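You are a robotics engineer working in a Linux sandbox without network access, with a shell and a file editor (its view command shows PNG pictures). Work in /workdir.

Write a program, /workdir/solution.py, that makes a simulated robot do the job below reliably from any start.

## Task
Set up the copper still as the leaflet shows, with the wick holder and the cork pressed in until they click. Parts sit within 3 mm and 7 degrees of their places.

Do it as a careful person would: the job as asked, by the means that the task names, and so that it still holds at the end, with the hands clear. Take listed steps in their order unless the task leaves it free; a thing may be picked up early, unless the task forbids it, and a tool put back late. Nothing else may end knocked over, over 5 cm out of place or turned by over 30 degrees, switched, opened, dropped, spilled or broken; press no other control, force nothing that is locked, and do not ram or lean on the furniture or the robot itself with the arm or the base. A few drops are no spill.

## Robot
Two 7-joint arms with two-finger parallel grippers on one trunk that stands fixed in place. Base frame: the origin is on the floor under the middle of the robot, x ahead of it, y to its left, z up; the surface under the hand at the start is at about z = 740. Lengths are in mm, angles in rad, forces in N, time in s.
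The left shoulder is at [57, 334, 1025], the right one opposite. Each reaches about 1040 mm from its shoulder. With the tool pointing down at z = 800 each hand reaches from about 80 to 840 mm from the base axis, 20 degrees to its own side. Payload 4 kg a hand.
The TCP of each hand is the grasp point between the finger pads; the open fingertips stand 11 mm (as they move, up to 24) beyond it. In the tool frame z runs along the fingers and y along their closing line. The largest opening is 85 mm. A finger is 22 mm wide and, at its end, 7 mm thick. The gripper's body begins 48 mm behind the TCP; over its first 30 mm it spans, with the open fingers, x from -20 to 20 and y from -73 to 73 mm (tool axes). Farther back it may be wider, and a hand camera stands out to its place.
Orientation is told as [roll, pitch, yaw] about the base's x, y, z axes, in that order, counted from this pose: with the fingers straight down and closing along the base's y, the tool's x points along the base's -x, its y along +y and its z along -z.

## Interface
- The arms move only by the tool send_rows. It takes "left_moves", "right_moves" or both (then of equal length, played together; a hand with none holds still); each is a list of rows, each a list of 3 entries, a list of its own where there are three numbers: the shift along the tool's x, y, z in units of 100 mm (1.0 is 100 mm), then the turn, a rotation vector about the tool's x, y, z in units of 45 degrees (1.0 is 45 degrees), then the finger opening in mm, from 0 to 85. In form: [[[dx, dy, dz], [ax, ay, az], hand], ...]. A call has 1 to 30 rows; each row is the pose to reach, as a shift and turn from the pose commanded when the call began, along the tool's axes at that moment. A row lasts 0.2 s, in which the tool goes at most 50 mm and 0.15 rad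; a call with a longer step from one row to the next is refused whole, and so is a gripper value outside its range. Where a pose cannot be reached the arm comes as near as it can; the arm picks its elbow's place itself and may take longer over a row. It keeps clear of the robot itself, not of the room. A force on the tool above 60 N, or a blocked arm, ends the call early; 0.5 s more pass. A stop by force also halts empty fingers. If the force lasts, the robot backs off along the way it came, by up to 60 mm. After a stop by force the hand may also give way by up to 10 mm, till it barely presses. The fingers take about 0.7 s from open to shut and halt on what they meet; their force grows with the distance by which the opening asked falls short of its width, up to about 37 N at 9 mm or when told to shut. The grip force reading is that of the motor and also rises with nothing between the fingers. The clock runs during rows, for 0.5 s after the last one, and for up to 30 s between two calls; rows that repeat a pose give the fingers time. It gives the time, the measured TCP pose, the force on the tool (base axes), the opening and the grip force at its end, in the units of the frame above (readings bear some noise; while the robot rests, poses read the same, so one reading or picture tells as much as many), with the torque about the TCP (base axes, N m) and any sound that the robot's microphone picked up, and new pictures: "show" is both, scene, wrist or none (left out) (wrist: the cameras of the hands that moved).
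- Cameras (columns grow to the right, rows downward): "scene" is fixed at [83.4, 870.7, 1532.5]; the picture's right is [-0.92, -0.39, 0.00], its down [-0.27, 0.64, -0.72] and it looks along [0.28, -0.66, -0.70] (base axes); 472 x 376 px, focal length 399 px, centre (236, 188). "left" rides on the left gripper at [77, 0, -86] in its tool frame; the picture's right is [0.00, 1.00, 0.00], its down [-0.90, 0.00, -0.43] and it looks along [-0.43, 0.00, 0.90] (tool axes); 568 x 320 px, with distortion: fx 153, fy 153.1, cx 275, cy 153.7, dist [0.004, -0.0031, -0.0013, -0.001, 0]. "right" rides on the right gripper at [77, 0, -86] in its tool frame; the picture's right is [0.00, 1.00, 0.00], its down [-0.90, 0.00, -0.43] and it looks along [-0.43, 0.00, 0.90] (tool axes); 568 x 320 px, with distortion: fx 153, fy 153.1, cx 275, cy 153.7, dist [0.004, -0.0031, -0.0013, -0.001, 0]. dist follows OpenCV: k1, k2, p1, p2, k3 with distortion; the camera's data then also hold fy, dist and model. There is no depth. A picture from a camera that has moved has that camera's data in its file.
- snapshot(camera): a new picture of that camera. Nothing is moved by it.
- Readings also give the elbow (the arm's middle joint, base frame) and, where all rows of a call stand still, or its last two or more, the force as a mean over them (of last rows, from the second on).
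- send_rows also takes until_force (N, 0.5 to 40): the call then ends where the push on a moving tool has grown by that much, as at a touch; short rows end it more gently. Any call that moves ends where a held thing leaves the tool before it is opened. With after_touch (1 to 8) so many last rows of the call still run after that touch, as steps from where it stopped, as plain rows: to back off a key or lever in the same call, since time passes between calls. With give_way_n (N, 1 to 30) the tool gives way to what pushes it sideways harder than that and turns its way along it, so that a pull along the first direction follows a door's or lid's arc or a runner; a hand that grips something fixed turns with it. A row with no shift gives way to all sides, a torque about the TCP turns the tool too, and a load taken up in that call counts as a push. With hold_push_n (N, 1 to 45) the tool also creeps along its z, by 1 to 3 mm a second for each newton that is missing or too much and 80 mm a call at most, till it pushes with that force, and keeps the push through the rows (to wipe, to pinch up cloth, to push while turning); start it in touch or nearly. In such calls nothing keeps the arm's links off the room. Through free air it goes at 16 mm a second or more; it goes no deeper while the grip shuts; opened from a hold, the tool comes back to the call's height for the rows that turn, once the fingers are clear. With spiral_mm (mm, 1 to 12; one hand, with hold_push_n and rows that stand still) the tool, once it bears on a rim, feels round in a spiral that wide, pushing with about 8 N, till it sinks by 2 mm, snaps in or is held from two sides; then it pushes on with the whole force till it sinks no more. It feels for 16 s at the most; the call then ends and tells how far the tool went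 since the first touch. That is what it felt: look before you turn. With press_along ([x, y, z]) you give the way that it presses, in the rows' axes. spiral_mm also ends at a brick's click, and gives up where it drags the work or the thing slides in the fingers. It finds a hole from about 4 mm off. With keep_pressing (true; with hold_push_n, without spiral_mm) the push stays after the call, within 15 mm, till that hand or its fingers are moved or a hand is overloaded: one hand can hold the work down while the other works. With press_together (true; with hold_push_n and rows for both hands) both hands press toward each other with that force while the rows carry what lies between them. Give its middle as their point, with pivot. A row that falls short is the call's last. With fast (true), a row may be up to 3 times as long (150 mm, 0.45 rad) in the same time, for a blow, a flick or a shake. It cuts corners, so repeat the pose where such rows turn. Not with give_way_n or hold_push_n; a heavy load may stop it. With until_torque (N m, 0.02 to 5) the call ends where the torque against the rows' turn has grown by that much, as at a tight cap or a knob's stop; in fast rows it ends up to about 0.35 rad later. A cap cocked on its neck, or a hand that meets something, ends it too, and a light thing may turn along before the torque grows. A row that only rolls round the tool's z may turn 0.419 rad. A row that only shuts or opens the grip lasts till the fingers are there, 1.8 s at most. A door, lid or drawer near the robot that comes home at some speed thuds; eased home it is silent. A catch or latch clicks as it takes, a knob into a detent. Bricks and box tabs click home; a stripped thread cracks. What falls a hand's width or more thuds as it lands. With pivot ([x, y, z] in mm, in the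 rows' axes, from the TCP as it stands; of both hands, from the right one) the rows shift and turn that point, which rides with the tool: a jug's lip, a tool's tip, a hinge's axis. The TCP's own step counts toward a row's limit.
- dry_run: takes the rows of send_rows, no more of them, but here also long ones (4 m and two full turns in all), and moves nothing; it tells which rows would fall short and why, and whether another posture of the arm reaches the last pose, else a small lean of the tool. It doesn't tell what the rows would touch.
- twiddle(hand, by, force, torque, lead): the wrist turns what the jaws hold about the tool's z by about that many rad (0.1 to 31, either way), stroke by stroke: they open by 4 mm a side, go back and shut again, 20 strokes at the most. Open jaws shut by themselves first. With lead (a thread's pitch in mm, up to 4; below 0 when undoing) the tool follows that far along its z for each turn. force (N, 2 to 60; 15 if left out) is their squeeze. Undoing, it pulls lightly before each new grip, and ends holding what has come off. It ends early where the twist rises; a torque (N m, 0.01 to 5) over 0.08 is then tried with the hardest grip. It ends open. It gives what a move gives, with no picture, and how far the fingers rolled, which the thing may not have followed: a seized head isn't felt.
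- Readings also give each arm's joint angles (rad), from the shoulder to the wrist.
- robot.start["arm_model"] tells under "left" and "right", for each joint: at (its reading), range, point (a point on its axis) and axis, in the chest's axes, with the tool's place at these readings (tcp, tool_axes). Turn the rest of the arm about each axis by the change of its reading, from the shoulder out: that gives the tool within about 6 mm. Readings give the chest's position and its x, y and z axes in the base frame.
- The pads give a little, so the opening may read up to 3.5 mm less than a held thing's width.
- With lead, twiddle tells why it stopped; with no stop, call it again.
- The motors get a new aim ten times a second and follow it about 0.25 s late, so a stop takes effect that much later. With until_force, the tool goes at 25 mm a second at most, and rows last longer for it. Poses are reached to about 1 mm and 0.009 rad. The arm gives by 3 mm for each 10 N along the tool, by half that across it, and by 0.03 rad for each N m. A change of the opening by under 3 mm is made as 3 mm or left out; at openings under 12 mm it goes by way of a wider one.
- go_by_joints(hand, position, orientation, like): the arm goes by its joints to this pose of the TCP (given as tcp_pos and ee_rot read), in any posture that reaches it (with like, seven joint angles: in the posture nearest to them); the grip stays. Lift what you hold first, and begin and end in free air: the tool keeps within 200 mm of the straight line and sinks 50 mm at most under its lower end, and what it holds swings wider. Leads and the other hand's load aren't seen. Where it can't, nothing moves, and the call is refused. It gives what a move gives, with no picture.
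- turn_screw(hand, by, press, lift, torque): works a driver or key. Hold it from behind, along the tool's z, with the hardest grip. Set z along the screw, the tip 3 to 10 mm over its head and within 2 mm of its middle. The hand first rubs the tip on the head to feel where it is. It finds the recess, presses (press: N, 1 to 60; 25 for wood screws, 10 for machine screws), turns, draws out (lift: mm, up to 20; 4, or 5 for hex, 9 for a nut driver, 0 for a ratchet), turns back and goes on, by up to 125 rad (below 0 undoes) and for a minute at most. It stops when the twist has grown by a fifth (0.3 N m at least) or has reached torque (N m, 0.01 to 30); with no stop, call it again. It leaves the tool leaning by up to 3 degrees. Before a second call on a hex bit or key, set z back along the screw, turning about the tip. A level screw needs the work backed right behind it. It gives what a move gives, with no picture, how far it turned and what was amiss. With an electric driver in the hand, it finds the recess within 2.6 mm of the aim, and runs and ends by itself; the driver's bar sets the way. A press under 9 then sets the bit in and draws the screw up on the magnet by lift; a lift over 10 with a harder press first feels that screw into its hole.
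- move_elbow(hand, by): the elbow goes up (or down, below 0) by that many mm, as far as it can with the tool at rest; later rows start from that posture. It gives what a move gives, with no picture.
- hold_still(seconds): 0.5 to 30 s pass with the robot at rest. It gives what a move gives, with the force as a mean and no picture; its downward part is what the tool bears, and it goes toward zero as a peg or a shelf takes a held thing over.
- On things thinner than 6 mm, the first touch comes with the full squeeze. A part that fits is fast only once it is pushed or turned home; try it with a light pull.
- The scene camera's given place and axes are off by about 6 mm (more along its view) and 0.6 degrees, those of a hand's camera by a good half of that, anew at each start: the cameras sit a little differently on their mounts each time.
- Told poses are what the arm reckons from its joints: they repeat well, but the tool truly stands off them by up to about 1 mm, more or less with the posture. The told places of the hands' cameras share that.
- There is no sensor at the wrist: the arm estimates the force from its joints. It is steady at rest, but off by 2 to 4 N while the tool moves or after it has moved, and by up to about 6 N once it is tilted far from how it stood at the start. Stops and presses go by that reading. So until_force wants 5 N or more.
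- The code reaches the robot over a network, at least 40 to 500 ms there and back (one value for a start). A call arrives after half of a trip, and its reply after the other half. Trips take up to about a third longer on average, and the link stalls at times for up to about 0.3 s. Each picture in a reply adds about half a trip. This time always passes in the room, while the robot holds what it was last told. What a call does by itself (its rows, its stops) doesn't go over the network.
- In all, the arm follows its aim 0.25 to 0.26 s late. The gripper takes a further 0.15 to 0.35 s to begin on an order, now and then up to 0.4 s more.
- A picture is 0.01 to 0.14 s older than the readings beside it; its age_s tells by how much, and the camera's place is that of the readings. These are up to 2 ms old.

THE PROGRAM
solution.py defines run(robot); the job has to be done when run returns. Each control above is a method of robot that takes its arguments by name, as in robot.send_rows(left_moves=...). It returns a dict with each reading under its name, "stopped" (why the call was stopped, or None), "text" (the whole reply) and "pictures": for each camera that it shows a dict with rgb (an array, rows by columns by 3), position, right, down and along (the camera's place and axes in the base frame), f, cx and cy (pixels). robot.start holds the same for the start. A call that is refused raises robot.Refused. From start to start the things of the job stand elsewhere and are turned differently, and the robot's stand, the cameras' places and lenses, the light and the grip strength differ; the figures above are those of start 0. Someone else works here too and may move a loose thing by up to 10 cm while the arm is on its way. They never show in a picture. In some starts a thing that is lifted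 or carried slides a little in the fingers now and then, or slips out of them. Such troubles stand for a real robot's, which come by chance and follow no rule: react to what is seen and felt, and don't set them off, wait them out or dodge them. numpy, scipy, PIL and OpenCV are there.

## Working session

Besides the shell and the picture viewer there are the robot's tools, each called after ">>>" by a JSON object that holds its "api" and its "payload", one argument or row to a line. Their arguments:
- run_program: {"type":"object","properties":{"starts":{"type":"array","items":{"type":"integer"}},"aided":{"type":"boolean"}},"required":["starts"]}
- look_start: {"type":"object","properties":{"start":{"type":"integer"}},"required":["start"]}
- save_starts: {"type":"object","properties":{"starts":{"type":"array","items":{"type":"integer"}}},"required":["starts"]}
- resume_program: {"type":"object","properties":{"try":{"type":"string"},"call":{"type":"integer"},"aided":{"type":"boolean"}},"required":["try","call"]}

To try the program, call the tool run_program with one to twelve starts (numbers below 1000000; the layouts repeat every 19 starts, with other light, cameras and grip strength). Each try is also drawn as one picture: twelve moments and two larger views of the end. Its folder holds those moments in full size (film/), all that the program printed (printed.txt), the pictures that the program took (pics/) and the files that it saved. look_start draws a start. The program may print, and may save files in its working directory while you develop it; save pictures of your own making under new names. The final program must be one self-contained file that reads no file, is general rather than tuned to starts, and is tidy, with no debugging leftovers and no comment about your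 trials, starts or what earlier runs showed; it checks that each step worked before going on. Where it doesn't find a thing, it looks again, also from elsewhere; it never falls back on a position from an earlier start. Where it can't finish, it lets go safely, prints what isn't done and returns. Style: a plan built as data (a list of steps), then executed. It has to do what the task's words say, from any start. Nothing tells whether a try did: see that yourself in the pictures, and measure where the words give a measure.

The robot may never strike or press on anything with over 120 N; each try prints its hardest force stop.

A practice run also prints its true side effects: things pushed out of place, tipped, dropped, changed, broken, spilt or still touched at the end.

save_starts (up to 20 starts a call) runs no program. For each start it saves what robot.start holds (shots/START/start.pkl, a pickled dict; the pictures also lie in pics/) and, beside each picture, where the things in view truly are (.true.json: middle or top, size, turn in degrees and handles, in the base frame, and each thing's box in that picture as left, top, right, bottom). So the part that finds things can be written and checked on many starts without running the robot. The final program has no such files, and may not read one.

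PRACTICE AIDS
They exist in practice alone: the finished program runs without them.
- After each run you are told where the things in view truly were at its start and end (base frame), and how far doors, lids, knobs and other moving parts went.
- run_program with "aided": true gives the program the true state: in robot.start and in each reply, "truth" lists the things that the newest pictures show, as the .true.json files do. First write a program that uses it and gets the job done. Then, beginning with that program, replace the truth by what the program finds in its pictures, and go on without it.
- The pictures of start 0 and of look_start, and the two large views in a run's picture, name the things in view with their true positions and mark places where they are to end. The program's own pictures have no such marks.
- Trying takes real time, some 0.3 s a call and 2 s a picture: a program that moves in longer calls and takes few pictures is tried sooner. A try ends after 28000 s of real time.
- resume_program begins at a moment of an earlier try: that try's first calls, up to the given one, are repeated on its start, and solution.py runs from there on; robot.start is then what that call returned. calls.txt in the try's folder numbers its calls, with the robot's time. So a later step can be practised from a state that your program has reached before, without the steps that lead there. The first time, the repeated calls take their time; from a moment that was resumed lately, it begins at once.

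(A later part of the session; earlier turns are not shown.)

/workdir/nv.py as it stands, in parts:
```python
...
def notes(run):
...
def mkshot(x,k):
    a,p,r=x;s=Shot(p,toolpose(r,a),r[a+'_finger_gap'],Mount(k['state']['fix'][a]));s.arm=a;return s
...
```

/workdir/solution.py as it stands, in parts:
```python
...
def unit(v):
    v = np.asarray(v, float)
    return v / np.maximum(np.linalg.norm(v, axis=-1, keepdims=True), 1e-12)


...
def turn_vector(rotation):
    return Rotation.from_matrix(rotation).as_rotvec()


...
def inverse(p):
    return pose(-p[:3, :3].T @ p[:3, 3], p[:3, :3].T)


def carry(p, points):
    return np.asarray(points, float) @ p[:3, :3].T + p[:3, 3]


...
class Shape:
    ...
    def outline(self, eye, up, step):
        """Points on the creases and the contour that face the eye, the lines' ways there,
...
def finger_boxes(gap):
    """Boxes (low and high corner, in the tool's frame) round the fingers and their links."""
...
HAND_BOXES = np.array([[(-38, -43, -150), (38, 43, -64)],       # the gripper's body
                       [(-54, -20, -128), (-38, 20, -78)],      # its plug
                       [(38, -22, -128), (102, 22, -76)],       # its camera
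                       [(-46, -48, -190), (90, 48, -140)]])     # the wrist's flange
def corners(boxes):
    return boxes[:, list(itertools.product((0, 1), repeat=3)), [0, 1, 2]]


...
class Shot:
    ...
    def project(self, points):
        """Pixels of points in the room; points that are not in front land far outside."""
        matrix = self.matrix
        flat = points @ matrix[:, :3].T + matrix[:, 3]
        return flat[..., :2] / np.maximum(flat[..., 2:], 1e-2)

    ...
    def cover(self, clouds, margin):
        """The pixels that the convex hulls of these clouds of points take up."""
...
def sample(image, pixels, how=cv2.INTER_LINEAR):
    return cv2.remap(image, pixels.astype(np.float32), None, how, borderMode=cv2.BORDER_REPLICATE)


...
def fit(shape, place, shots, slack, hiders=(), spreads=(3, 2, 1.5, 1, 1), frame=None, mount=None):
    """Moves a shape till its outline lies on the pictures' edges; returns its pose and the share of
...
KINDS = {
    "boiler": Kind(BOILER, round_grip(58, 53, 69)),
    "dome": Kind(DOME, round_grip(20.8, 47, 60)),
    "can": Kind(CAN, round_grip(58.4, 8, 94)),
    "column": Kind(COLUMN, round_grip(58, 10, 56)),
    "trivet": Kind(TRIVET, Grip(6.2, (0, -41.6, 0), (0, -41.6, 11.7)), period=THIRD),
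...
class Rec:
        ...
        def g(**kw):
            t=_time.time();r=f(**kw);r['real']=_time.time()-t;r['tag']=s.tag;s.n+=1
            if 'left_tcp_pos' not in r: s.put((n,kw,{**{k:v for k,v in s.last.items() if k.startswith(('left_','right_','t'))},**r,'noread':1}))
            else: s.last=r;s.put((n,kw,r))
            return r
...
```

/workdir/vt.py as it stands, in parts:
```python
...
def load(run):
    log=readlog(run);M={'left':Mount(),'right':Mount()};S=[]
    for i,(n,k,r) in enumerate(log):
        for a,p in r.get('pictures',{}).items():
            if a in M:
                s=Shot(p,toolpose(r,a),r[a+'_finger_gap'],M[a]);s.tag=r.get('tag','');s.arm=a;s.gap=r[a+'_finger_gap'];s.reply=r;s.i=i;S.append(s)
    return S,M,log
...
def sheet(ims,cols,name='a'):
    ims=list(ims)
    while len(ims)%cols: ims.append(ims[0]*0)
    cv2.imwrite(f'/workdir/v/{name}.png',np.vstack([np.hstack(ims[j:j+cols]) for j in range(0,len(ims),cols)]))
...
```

View /workdir/runs/014_start14/film.png

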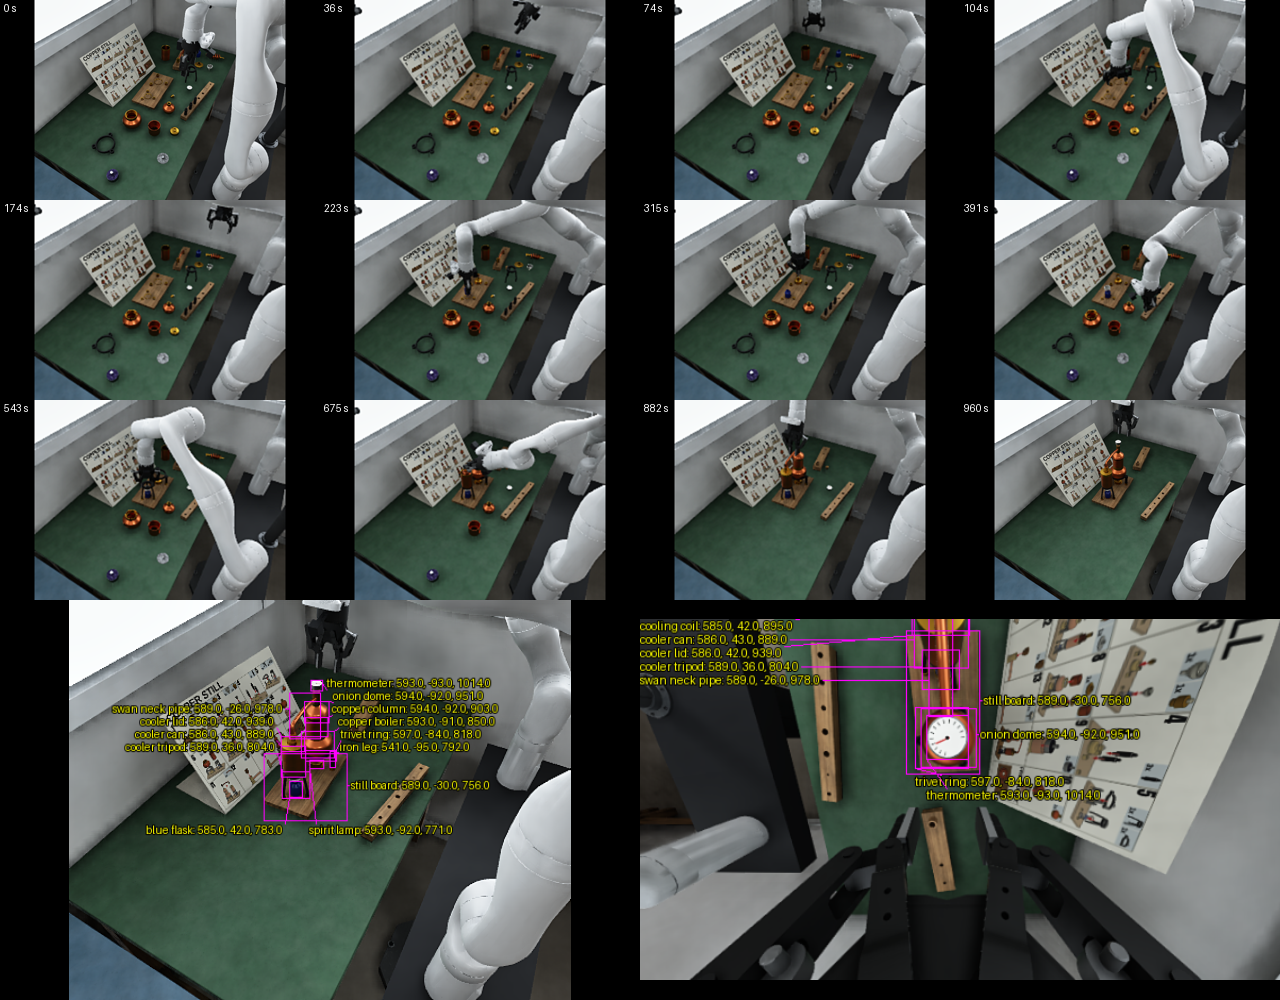

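```bash
cd /workdir && cp solution.py good_014.py
cat > mt.py <<'E'
# metrology views
from nv import *
def metro():
    try: return pickle.load(open('metro.pkl','rb'))
    except FileNotFoundError: pass
    D={}
    for k in (1016,1035,1054,1073):
        N,log=notes(f'014_start{k}')
        for n,kw,pics in N:
            if kw['what'] in('side','own'):
                s=mkshot(pics[-1],kw);name,pl=kw['show'][0];h,tp,hold=kw['holder'];s.holder=(tp,pics[-1][2][h+'_finger_gap']);s.what=kw['what']
                if s.what=='side': s.blind|=s.cover(carry(tp,corners(np.vstack([finger_boxes(s.holder[1]),HAND_BOXES[:1]]))[[4,9,10]]),1)
                D.setdefault(name,[]).append((s,pl))
    pickle.dump(D,open('metro.pkl','wb'));return D
def upright(s,pl,sh,out=440,pad=1.12,items=None,grid=False):
    # picture resampled onto the plane through the part's axis that faces the eye
    c=carry(pl,sh.middle);z=pl[:3,2];d=unit(c-s.eye);r=unit(np.cross(d,z));u=np.cross(r,d)
    half=pad*np.ptp(sh.points,axis=0).max()/2*1.15;g=(np.arange(out)-out/2+.5)*2*half/out
    P=c+g[None,:,None]*r-g[:,None,None]*u
    im=sample(s.rgb[...,::-1].copy(),s.project(P),cv2.INTER_CUBIC);im=np.clip(255*(im/255.)**0.7,0,255).astype('u1')
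    for shp,p in items or []:
        e=carry(inverse(p),s.eye);Q,_,w=shp.outline(e,p[2,:3],half/28);Q=carry(p,Q)-s.eye;Q=Q/(Q@d)[:,None]*np.linalg.norm(c-s.eye)+s.eye-c
        for a,b in zip(Q@r,Q@u): cv2.circle(im,(int((a*out/2/half+out/2-.5)*8),int((-b*out/2/half+out/2-.5)*8)),7,(255,255,0),-1,cv2.LINE_AA,3)
    return im
if __name__=='__main__':
    D=metro();ims=[]
    for name in sys.argv[2:]:
        name={'leg':'first leg','wick':'wick holder'}.get(name,name);sh=KINDS[name].shape;V=[x for x in D[name] if x[0].what=='side']
        pl,q=fit(sh,V[0][1],[s for s,_ in V],(2,2,2,.03,.03,.03),spreads=(5,4,3,2,1.5,1));print(name,round(q,2),(inverse(V[0][1])@pl)[:3,3],np.degrees(turn_vector((inverse(V[0][1])@pl)[:3,:3])),V[0][0].holder[1])
        for i in map(int,sys.argv[1]):
            if i<len(V): ims.append(upright(V[i][0],pl,sh,items=[(sh,pl)]))
    sheet(ims,4)
E
python3 mt.py 01 lamp flask wick funnel leg cork
```

```text
lamp 0.54 [ 0.91 -0.89 -0.17] [ 0.89  0.02 -0.  ] 43.5
flask 0.63 [1.78 1.02 1.62] [ 0.14 -0.94  0.  ] 34.0
wick holder 0.67 [0.05 1.53 1.11] [-1.12  0.52  0.  ] 17.9
funnel 0.35 [4.13 1.79 0.24] [ 0.87 -4.65  0.01] 34.0
first leg 0.51 [ 1.32 -1.66  0.17] [-1.1   2.17  0.  ] 14.7
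cork 0.49 [0.73 0.51 1.11] [-0.54  0.31 -0.  ] 18.4
```

View /workdir/v/a.png

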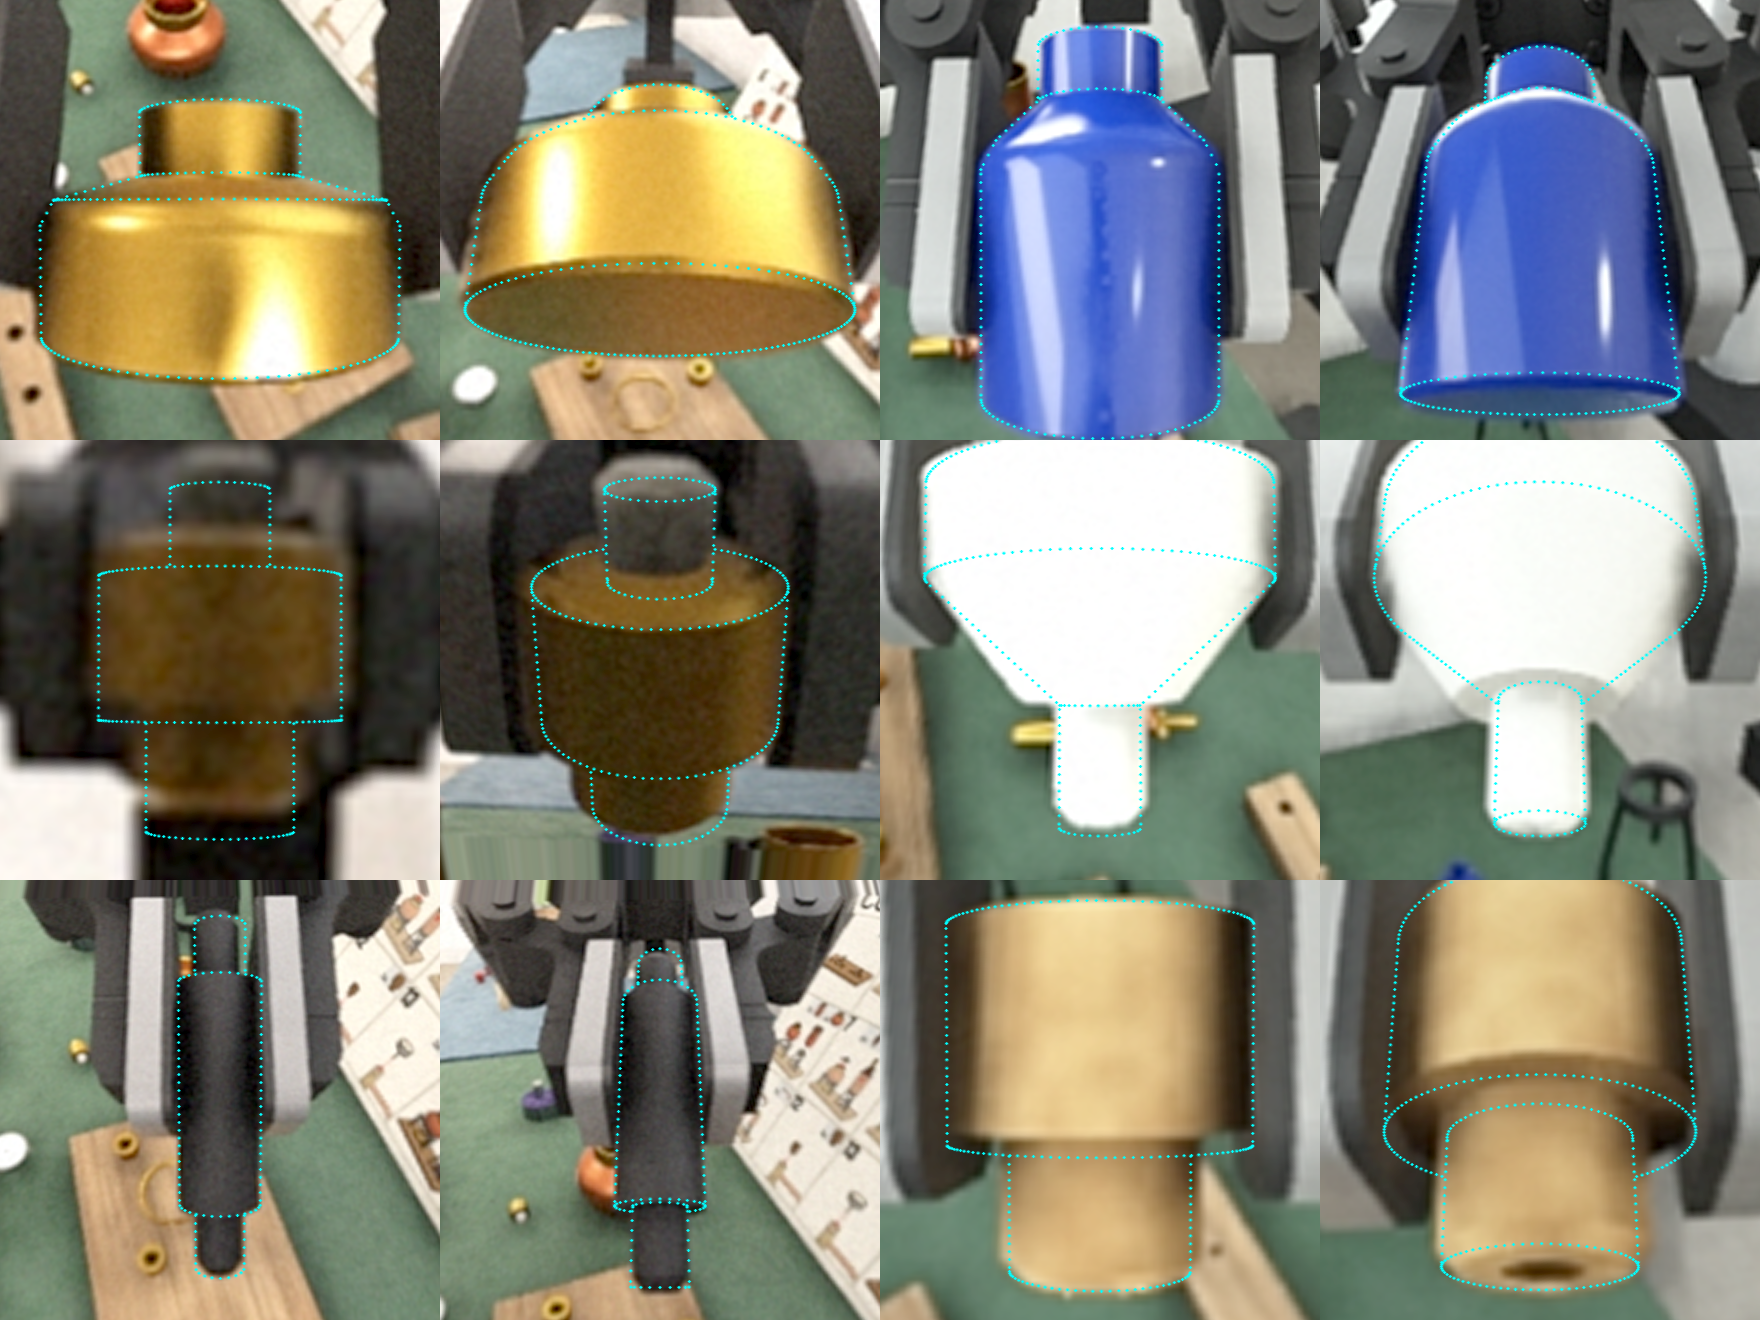

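```bash
cd /workdir && wc -l src/*.py
```

```text
   81 src/00_head.py
  154 src/10_shape.py
   87 src/20_models.py
   34 src/25_gripper.py
  161 src/30_camera.py
  209 src/40_find.py
   82 src/45_kit.py
   92 src/50_room.py
  354 src/60_hand.py
   81 src/65_search.py
  122 src/70_survey.py
  201 src/75_grasp.py
   33 src/80_plan.py
  230 src/85_build.py
 1921 total
```

```bash
cd /workdir && cat src/00_head.py src/10_shape.py src/20_models.py src/25_gripper.py
```

```text
"""Sets up the copper still as its leaflet shows.

Lengths are in mm and angles in rad.  A pose is a 4 x 4 matrix.  The file goes
from shapes, over seeing and moving, to the plan (PLAN) and its execution (run).
"""
import itertools
from dataclasses import dataclass, field, replace
from functools import cached_property, lru_cache
from operator import itemgetter

import cv2
import numpy as np
from scipy.spatial import cKDTree
from scipy.spatial.transform import Rotation

TABLE = 740.0
UP = np.array([0.0, 0.0, 1.0])
first = itemgetter(0)


# ---------------------------------------------------------------- poses

def unit(v):
    v = np.asarray(v, float)
    return v / np.maximum(np.linalg.norm(v, axis=-1, keepdims=True), 1e-12)


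def wrap(angle, period=2 * np.pi):
    return (angle + period / 2) % period - period / 2


def turn(vector):
    return cv2.Rodrigues(np.asarray(vector, float))[0]


def turn_vector(rotation):
    return Rotation.from_matrix(rotation).as_rotvec()


def pose(position=(0, 0, 0), rotation=None, yaw=0.0):
    result = np.eye(4)
    result[:3, :3] = turn(UP * yaw) if rotation is None else rotation
    result[:3, 3] = position
    return result


def inverse(p):
    return pose(-p[:3, :3].T @ p[:3, 3], p[:3, :3].T)


def carry(p, points):
    return np.asarray(points, float) @ p[:3, :3].T + p[:3, 3]


def shifted(p, by):
    return pose(p[:3, 3] + by, p[:3, :3])


def yaw_of(p):
    return np.arctan2(p[1, 0], p[0, 0])


def heading_of(tool):
    """The yaw of a tool, as tool_axes takes it."""
    return np.arctan2(-tool[0, 1], tool[1, 1])


def tilt_of(p):
    return np.arccos(np.clip(p[2, 2], -1, 1))


def across(axis):
    """Two unit vectors at right angles to the axis and to each other."""
    one = unit(np.cross([0, 1, 0] if abs(axis[1]) < 0.9 else [1, 0, 0], axis))
    return one, np.cross(axis, one)


def tool_axes(yaw, lean=0.0):
    """The tool's axes; with a lean above 0 the fingers point along the yaw."""
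    return turn(UP * yaw) @ turn([0, -lean, 0]) @ np.diag([-1.0, 1.0, -1.0])


# ---------------------------------------------------------------- shapes

GREEN, WOOD, COPPER, BRASS, IRON, STEEL, WHITE, BLUE, PURPLE, HOLE = range(10)
SHINY = (COPPER, BRASS, STEEL)


def mirrors_table(rays, normals, up):
    """Where a shiny face with these normals shows the table rather than its own colour."""
    return (rays - 2 * (rays * normals).sum(-1, keepdims=True) * normals) @ up < -0.05


@dataclass
class Lathe:
    """A turned surface: rows (radius, height, material of the face that follows),
    outward along the underside, up the outside and inward over the top."""
    rows: list
    origin: tuple = (0, 0, 0)
    axis: tuple = (0, 0, 1)
    exact: bool = True      # False: only a stand-in for the true surface, with no edges to fit


@dataclass
class Block:
    low: tuple
    high: tuple
    material: int


def rod(start, end, radius, material):
    along = np.subtract(end, start)
    length = np.linalg.norm(along)
    return Lathe([(radius, 0, material), (radius, length, material)], np.array(start, float), along / length)


def skin(low, high, step):
    """Points on the faces of a box, a step apart at most."""
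    ticks = [np.linspace(a, b, int((b - a) / step) + 2) for a, b in zip(low, high)]
    grid = np.stack(np.meshgrid(*ticks), -1).reshape(-1, 3)
    return grid[((grid == low) | (grid == high)).any(1)]


class Shape:
    """Turned surfaces and blocks in a frame of their own."""

    def __init__(self, *pieces):
        self.lathes = [p for p in pieces if isinstance(p, Lathe)]
        self.blocks = [p for p in pieces if isinstance(p, Block)]
        faces = []
        for lathe in self.lathes:
            axis = unit(lathe.axis)
            for (r0, z0, material), (r1, z1, _) in zip(lathe.rows, lathe.rows[1:]):
                faces.append([*(lathe.origin + axis * z0), *axis, r0, r1 - r0, (z1 - z0) or 2e-3, material])
        faces = np.array(faces).reshape(-1, 10)
        self.base, self.axis = faces[:, :3], faces[:, 3:6]
        self.radius, self.widening, self.rise = faces[:, 6:9].T
        self.materials = np.r_[faces[:, 9], [b.material for b in self.blocks], -1].astype(int)
        self.points = self._surface(3.0)
        self.middle = (self.points.min(0) + self.points.max(0)) / 2
        self.reach = np.linalg.norm(self.points - self.middle, axis=1).max()

    def _surface(self, step):
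        clouds = []
        for base, axis, r, dr, dz in zip(self.base, self.axis, self.radius, self.widening, self.rise):
            e1, e2 = across(axis)
            for s in np.linspace(0, 1, int(np.hypot(dr, dz) / step) + 2):
                a = np.linspace(0, 2 * np.pi, int(6.3 * (r + s * dr) / step) + 1, endpoint=False)[:, None]
                clouds.append(base + axis * s * dz + (r + s * dr) * (np.cos(a) * e1 + np.sin(a) * e2))
        for block in self.blocks:
            clouds.append(skin(block.low, block.high, max(step, np.linalg.norm(np.subtract(block.high, block.low)) / 55)))
        cloud = np.vstack(clouds)
        return cloud[np.unique(np.round(cloud / (0.7 * step)), axis=0, return_index=True)[1]]

    def cast(self, eye, rays):
        """Distance to and number of the face that each unit ray meets first (inf and -1 for none)."""
        offset = eye - self.base
        oz, dz = (offset * self.axis).sum(1), rays @ self.axis.T
        slope = self.widening / self.rise
        r0 = self.radius + slope * oz
        a = 1 - dz ** 2 * (1 + slope ** 2)
        b = rays @ offset.T - dz * (oz + slope * r0)
        c = (offset ** 2).sum(1) - oz ** 2 - r0 ** 2
        with np.errstate(all="ignore"):
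            root = np.sqrt(b * b - a * c)
            hits = np.full(a.shape, np.inf)
            for t in ((-b - root) / a, (-b + root) / a):
                s = (oz + t * dz) / self.rise
                hits = np.where((s >= 0) & (s <= 1) & (t > 0) & (t < hits), t, hits)
            columns = [hits]
            for block in self.blocks:
                t0, t1 = (block.low - eye) / rays, (block.high - eye) / rays
                enter, leave = np.minimum(t0, t1).max(1), np.maximum(t0, t1).min(1)
                columns.append(np.where((enter <= leave) & (enter > 0), enter, np.inf)[:, None])
        hits = np.hstack(columns)
        distance = hits.min(1)
        return distance, np.where(np.isfinite(distance), hits.argmin(1), -1)

    def normals(self, points, faces):
        """The outward normals at points on turned faces."""
        faces = np.clip(faces, 0, len(self.base) - 1)
        offsets, axes = points - self.base[faces], self.axis[faces]
        outward = unit(offsets - axes * (offsets * axes).sum(1, keepdims=True))
        return unit(outward * self.rise[faces, None] - axes * self.widening[faces, None])

    def outline(self, eye, up, step):
        """Points on the creases and the contour that face the eye, the lines' ways there,
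        and how plainly they show (up to 1)."""
        points, ways, plain = [], [], []

        def line(start, end, how_plain=1.0):
            count = max(1, int(np.linalg.norm(end - start) / step))
            points.append(start + np.outer((np.arange(count) + 0.5) / count, end - start))
            ways.append(np.tile(unit(end - start), (count, 1)))
            plain.append(np.full(count, how_plain))

        for lathe in (lathe for lathe in self.lathes if lathe.exact):
            axis = unit(lathe.axis)
            e1, e2 = across(axis)
            rows = np.array(lathe.rows, float)
            local = np.array([e1, e2, axis]) @ (eye - lathe.origin)
            away, bearing = np.hypot(local[0], local[1]) + 1e-9, np.arctan2(local[1], local[0])
            run = unit(np.diff(rows[:, :2], axis=0))
            limit = run[:, 1] * rows[:-1, 0] + run[:, 0] * (local[2] - rows[:-1, 1])
            for i, (r, z, material) in enumerate(rows):
                if r > 0.5 and 0 < i < len(run):
                    a = np.linspace(0, 2 * np.pi, max(8, int(6.3 * r / step)), endpoint=False)
                    facing = [run[k, 1] * away * np.cos(a - bearing) > limit[k] for k in (i - 1, i)]
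                    crease = run[i - 1] @ run[i] < 0.75 or rows[i - 1, 2] != material
                    shows = (facing[0] | facing[1]) if crease else (facing[0] != facing[1])
                    out = np.outer(np.cos(a[shows]), e1) + np.outer(np.sin(a[shows]), e2)
                    points.append(lathe.origin + axis * z + r * out)
                    ways.append(np.outer(np.cos(a[shows]), e2) - np.outer(np.sin(a[shows]), e1))
                    rays, bright = unit(points[-1] - eye), False
                    for k, seen in zip((i - 1, i), facing):
                        normals = out * run[k, 1] - axis * run[k, 0]
                        dim = mirrors_table(rays, normals, up) if rows[k, 2] in SHINY else normals @ up < 0.2
                        bright = bright | (seen[shows] & ~dim)
                    plain.append(np.where(bright, 1.0, 0.25))
                if i < len(run) and run[i, 1] > 0 and abs(limit[i]) < run[i, 1] * away:
                    for side in (-1, 1):
                        a = bearing + side * np.arccos(limit[i] / (run[i, 1] * away))
                        out = np.cos(a) * e1 + np.sin(a) * e2
                        line(*(lathe.origin + axis * h + out * q for q, h, _ in rows[i:i + 2]),
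                             0.6 if material in SHINY else 1.0)
        for block in self.blocks:
            (x0, y0, _), (x1, y1, top) = block.low, block.high
            corners = np.array([[x0, y0, top], [x1, y0, top], [x1, y1, top], [x0, y1, top]], float)
            for i in range(4):
                line(corners[i - 1], corners[i])
        points, ways, plain = np.vstack(points), np.vstack(ways), np.concatenate(plain)
        distance = np.linalg.norm(points - eye, axis=1)
        shows = self.cast(eye, unit(points - eye))[0] > distance - 1.5
        return points[shows], ways[shows], plain[shows]



# ---------------------------------------------------------------- the kit, as measured

def turned(*rows):
    return Shape(Lathe(list(rows)))


def thirds(radius, x=0.0, z=0.0):
    return [np.array([x + radius * np.cos(a), radius * np.sin(a), z]) for a in np.radians([90, 210, 330])]


def collar(outer, inner, low, high, material, origin=(0, 0, 0), chamfer=0.0):
    bore = [(inner + chamfer, high, material), (inner, high - chamfer, HOLE)] if chamfer else [(inner, high, material)]
    return Lathe([(outer, low, material), (outer, high, material), *bore, (inner, low, HOLE)], origin)


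def drilled(x, radius, z):
    return Lathe([(radius + 1, z + 0.1, WOOD), (radius, z + 0.1, HOLE), (0, z + 0.1, HOLE)], (x, 0, 0))


def joined(*placed):
    """One shape out of pairs of a shape and where its origin lies."""
    return Shape(*[replace(lathe, origin=np.add(lathe.origin, at)) for shape, at in placed for lathe in shape.lathes],
                 *[Block(np.add(block.low, at), np.add(block.high, at), block.material)
                   for shape, at in placed for block in shape.blocks])


BOILER_X, COOLER_X = -62.0, 72.0
BOARD = Shape(
    Block((-135, -70, 0), (135, 70, 18), WOOD),
    collar(25.7, 23.4, 18, 21.5, BRASS, (BOILER_X, 0, 0)),
    collar(20.8, 18.4, 18, 21.5, BRASS, (COOLER_X, 0, 0)),
    *[collar(9, 5, 18, 32, BRASS, at, 1.5) for at in thirds(52, BOILER_X)],
    *[collar(8.2, 4.6, 18, 26, BRASS, at, 1.5) for at in thirds(38, COOLER_X)])
LEG_RACK = Shape(Block((-66.5, -17, 0), (253.5, 17, 26), WOOD),
                 *[drilled(x, r, 26) for x, r in ((93, 6.6), (140, 6.6), (187, 2.6), (234, 4.8))])
PIPE_RACK = Shape(Block((-89.3, -26, 0), (155, 26, 30.5), WOOD), drilled(127, 4.5, 30.5),
                  Lathe([(10, 30.5, WOOD), (10, 54, WOOD)], (-67, 0, 0), exact=False))
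LEAFLET = Shape(Block((0, -210, -220), (302, 210, 0), STEEL))
LEAFLET_FOOT = Shape(Block((0, -210, -1), (110, 210, 0), STEEL))
LEAFLET_REST = pose((0, 0, 10), turn([0, -1.04, 0]))

LAMP = turned((0, 0, BRASS), (22, 0, BRASS), (22, 13, BRASS), (20.5, 16, BRASS), (10.2, 19, BRASS),
              (10.2, 27, BRASS), (7, 27, HOLE), (7, 18, HOLE), (0, 18, HOLE))
FLASK = turned((0, 0, BLUE), (17, 0, BLUE), (17, 32, BLUE), (15, 36, BLUE), (9, 42, BLUE), (9, 50, BLUE),
               (5.4, 50, HOLE), (5.4, 30, HOLE), (0, 30, HOLE))
WICK = turned((0, 0, BRASS), (5.3, 0, BRASS), (5.3, 8, BRASS), (8.7, 8, BRASS), (8.7, 18.3, BRASS),
              (3.6, 18.3, STEEL), (3.6, 24.6, STEEL), (0, 24.6, STEEL))
FUNNEL = turned((0, 0, STEEL), (4, 0, STEEL), (4, 12, STEEL), (17, 24, STEEL), (17, 33, STEEL),
                (15, 33, STEEL), (15, 26, STEEL), (9, 17, STEEL), (0, 13, STEEL))
LEG = turned((0, 0, IRON), (4.5, 0, IRON), (4.5, 12, IRON), (7.4, 12, IRON), (7.4, 52, IRON), (4.5, 52, IRON),
             (4.5, 62, IRON), (0, 62, IRON))
TRIVET = Shape(collar(44.7, 40, 0, 11.7, IRON), *[collar(9.5, 5.4, 0, 11.7, IRON, at) for at in thirds(52)])
TRIPOD = Shape(
    Lathe([(20.2, 81, IRON), (28.2, 81, IRON), (28.2, 92, IRON), (20.2, 92, IRON), (20.2, 81, IRON)]),
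    *[rod(a, b, 3.6, IRON) for foot, knee, hip in zip(thirds(38.3), thirds(38.3, z=18), thirds(27, z=83))
      for a, b in ((foot, knee), (knee, hip))])
BOILER = turned((0, 0, COPPER), (38, 0, COPPER), (38, 7, COPPER), (43.5, 7, COPPER), (46.6, 15, COPPER),
                (48.5, 23, COPPER), (49, 31, COPPER), (45.2, 39, COPPER), (39.3, 46, COPPER), (29, 53, BRASS),
                (29, 69, BRASS), (27, 69, BRASS), (26.8, 55.2, BRASS), (22.9, 55.2, COPPER), (0, 55, COPPER))
CAN = turned((0, 0, COPPER), (20, 0, COPPER), (20, 8, COPPER), (29, 8, COPPER), (29.3, 94, BRASS),
             (26.9, 94, COPPER), (26.9, 10, COPPER), (0, 10, COPPER))
SIEVE = turned((0, 0, STEEL), (25.5, 0, STEEL), (25.5, 2, STEEL), (6, 2, STEEL), (6, 17, STEEL), (0, 17, STEEL))
COIL = Shape(
    Lathe([(0, 0, BRASS), (3.5, 0, BRASS), (3.5, 22.5, BRASS), (10.5, 22.5, BRASS), (10.5, 25.5, BRASS), (0, 25.5, BRASS)]),
    Lathe([(0, 29, COPPER), (20.5, 32, COPPER), (20.5, 89, COPPER), (8, 92, COPPER)], exact=False),
    Lathe([(8, 92, BRASS), (8, 126, BRASS), (6, 126, HOLE), (6, 116, HOLE), (0, 116, HOLE)]))
COLUMN = turned((19.6, 0, BRASS), (25.5, 0, BRASS), (25.5, 10, BRASS), (29, 10, COPPER), (29, 56, COPPER),
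                (27, 56, COPPER), (27, 10, COPPER), (19.6, 10, HOLE), (19.6, 0, HOLE))
LID = turned((9.4, 0, BRASS), (25.5, 0, BRASS), (25.5, 6, BRASS), (29.5, 6, BRASS), (29.5, 8.5, BRASS),
             (13.8, 8.5, BRASS), (13.8, 19.5, BRASS), (9.4, 19.5, HOLE), (9.4, 0, HOLE))
BASKET = turned((0, 0, STEEL), (24, 0, HOLE), (24, 23.3, PURPLE), (6, 23.3, HOLE), (6, 46, STEEL), (0, 46, STEEL))
DOME = turned((0, 0, BRASS), (25.5, 0, BRASS), (25.5, 8, BRASS), (29, 8, COPPER), (33.1, 17, COPPER),
              (35, 24, COPPER), (32.3, 30, COPPER), (28, 36, COPPER), (10.4, 46.9, BRASS), (10.4, 60, BRASS),
              (6.6, 60, HOLE), (6.6, 48, HOLE), (0, 48, HOLE))
PIPE_RUN = [(-58, 0, 43.3), (-7.3, 0, 50.6), (57.5, 0, 45.2), (66.8, 0, 37), (66.8, 0, 13)]
PIPE = Shape(
    Lathe([(0, 24, BRASS), (5.5, 24, BRASS), (5.5, 34, BRASS), (10.2, 34, BRASS), (10.2, 60.2, BRASS),
           (6.3, 60.2, HOLE), (6.3, 51, HOLE), (0, 51, HOLE)], (-67, 0, 0)),
    *[rod(a, b, 5, COPPER) for a, b in zip(PIPE_RUN, PIPE_RUN[1:])],
    Lathe([(0, 0, COPPER), (5, 0, COPPER), (5, 10.5, COPPER), (8.8, 10.5, COPPER), (8.8, 13, COPPER), (0, 13, COPPER)],
          (66.8, 0, 0)))
CORK = turned((0, 0, WOOD), (5.7, 0, WOOD), (5.7, 8, WOOD), (9.5, 8, WOOD), (9.5, 21.5, WOOD),
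              (3.8, 21.5, WOOD), (2.5, 20, HOLE), (0, 20, HOLE))
THERMOMETER = turned((0, 0, STEEL), (2, 0, STEEL), (2, 20, STEEL), (14.6, 20, STEEL), (14.6, 31.7, WHITE),
                     (0, 31.7, WHITE))


# ---------------------------------------------------------------- the gripper

CAMERA_AT = np.array([77.0, 0.0, -86.0])
PAD = 11.0      # half the width of a finger


def fingertip(gap):
    """How far the fingertips stand beyond the TCP at this opening."""
    return np.sqrt(57.15 ** 2 - (gap / 2 - 4.9) ** 2) - 32


def finger_boxes(gap):
    """Boxes (low and high corner, in the tool's frame) round the fingers and their links."""
    g, t = gap / 2, fingertip(gap)
    one = np.array([[(-PAD, g, t - 20), (PAD, g + 7.5, t)],
                    [(-PAD, g, t - 38), (PAD, g + 13, t - 20)],
                    [(-19.5, g + 1, t - 46), (19.5, g + 24, t - 36)],
                    [(-19.5, max(g - 12, 0), t - 58), (19.5, g + 32, t - 46)],
                    [(-19.5, 0, -95), (19.5, max(g + 32, 62), t - 58)]])
    other = one * [1, -1, 1]
    other[:, :, 1] = other[:, ::-1, 1]
    return np.vstack([one, other])


HAND_BOXES = np.array([[(-38, -43, -150), (38, 43, -64)],       # the gripper's body
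                       [(-54, -20, -128), (-38, 20, -78)],      # its plug
                       [(38, -22, -128), (102, 22, -76)],       # its camera
                       [(-46, -48, -190), (90, 48, -140)]])     # the wrist's flange


def corners(boxes):
    return boxes[:, list(itertools.product((0, 1), repeat=3)), [0, 1, 2]]
```

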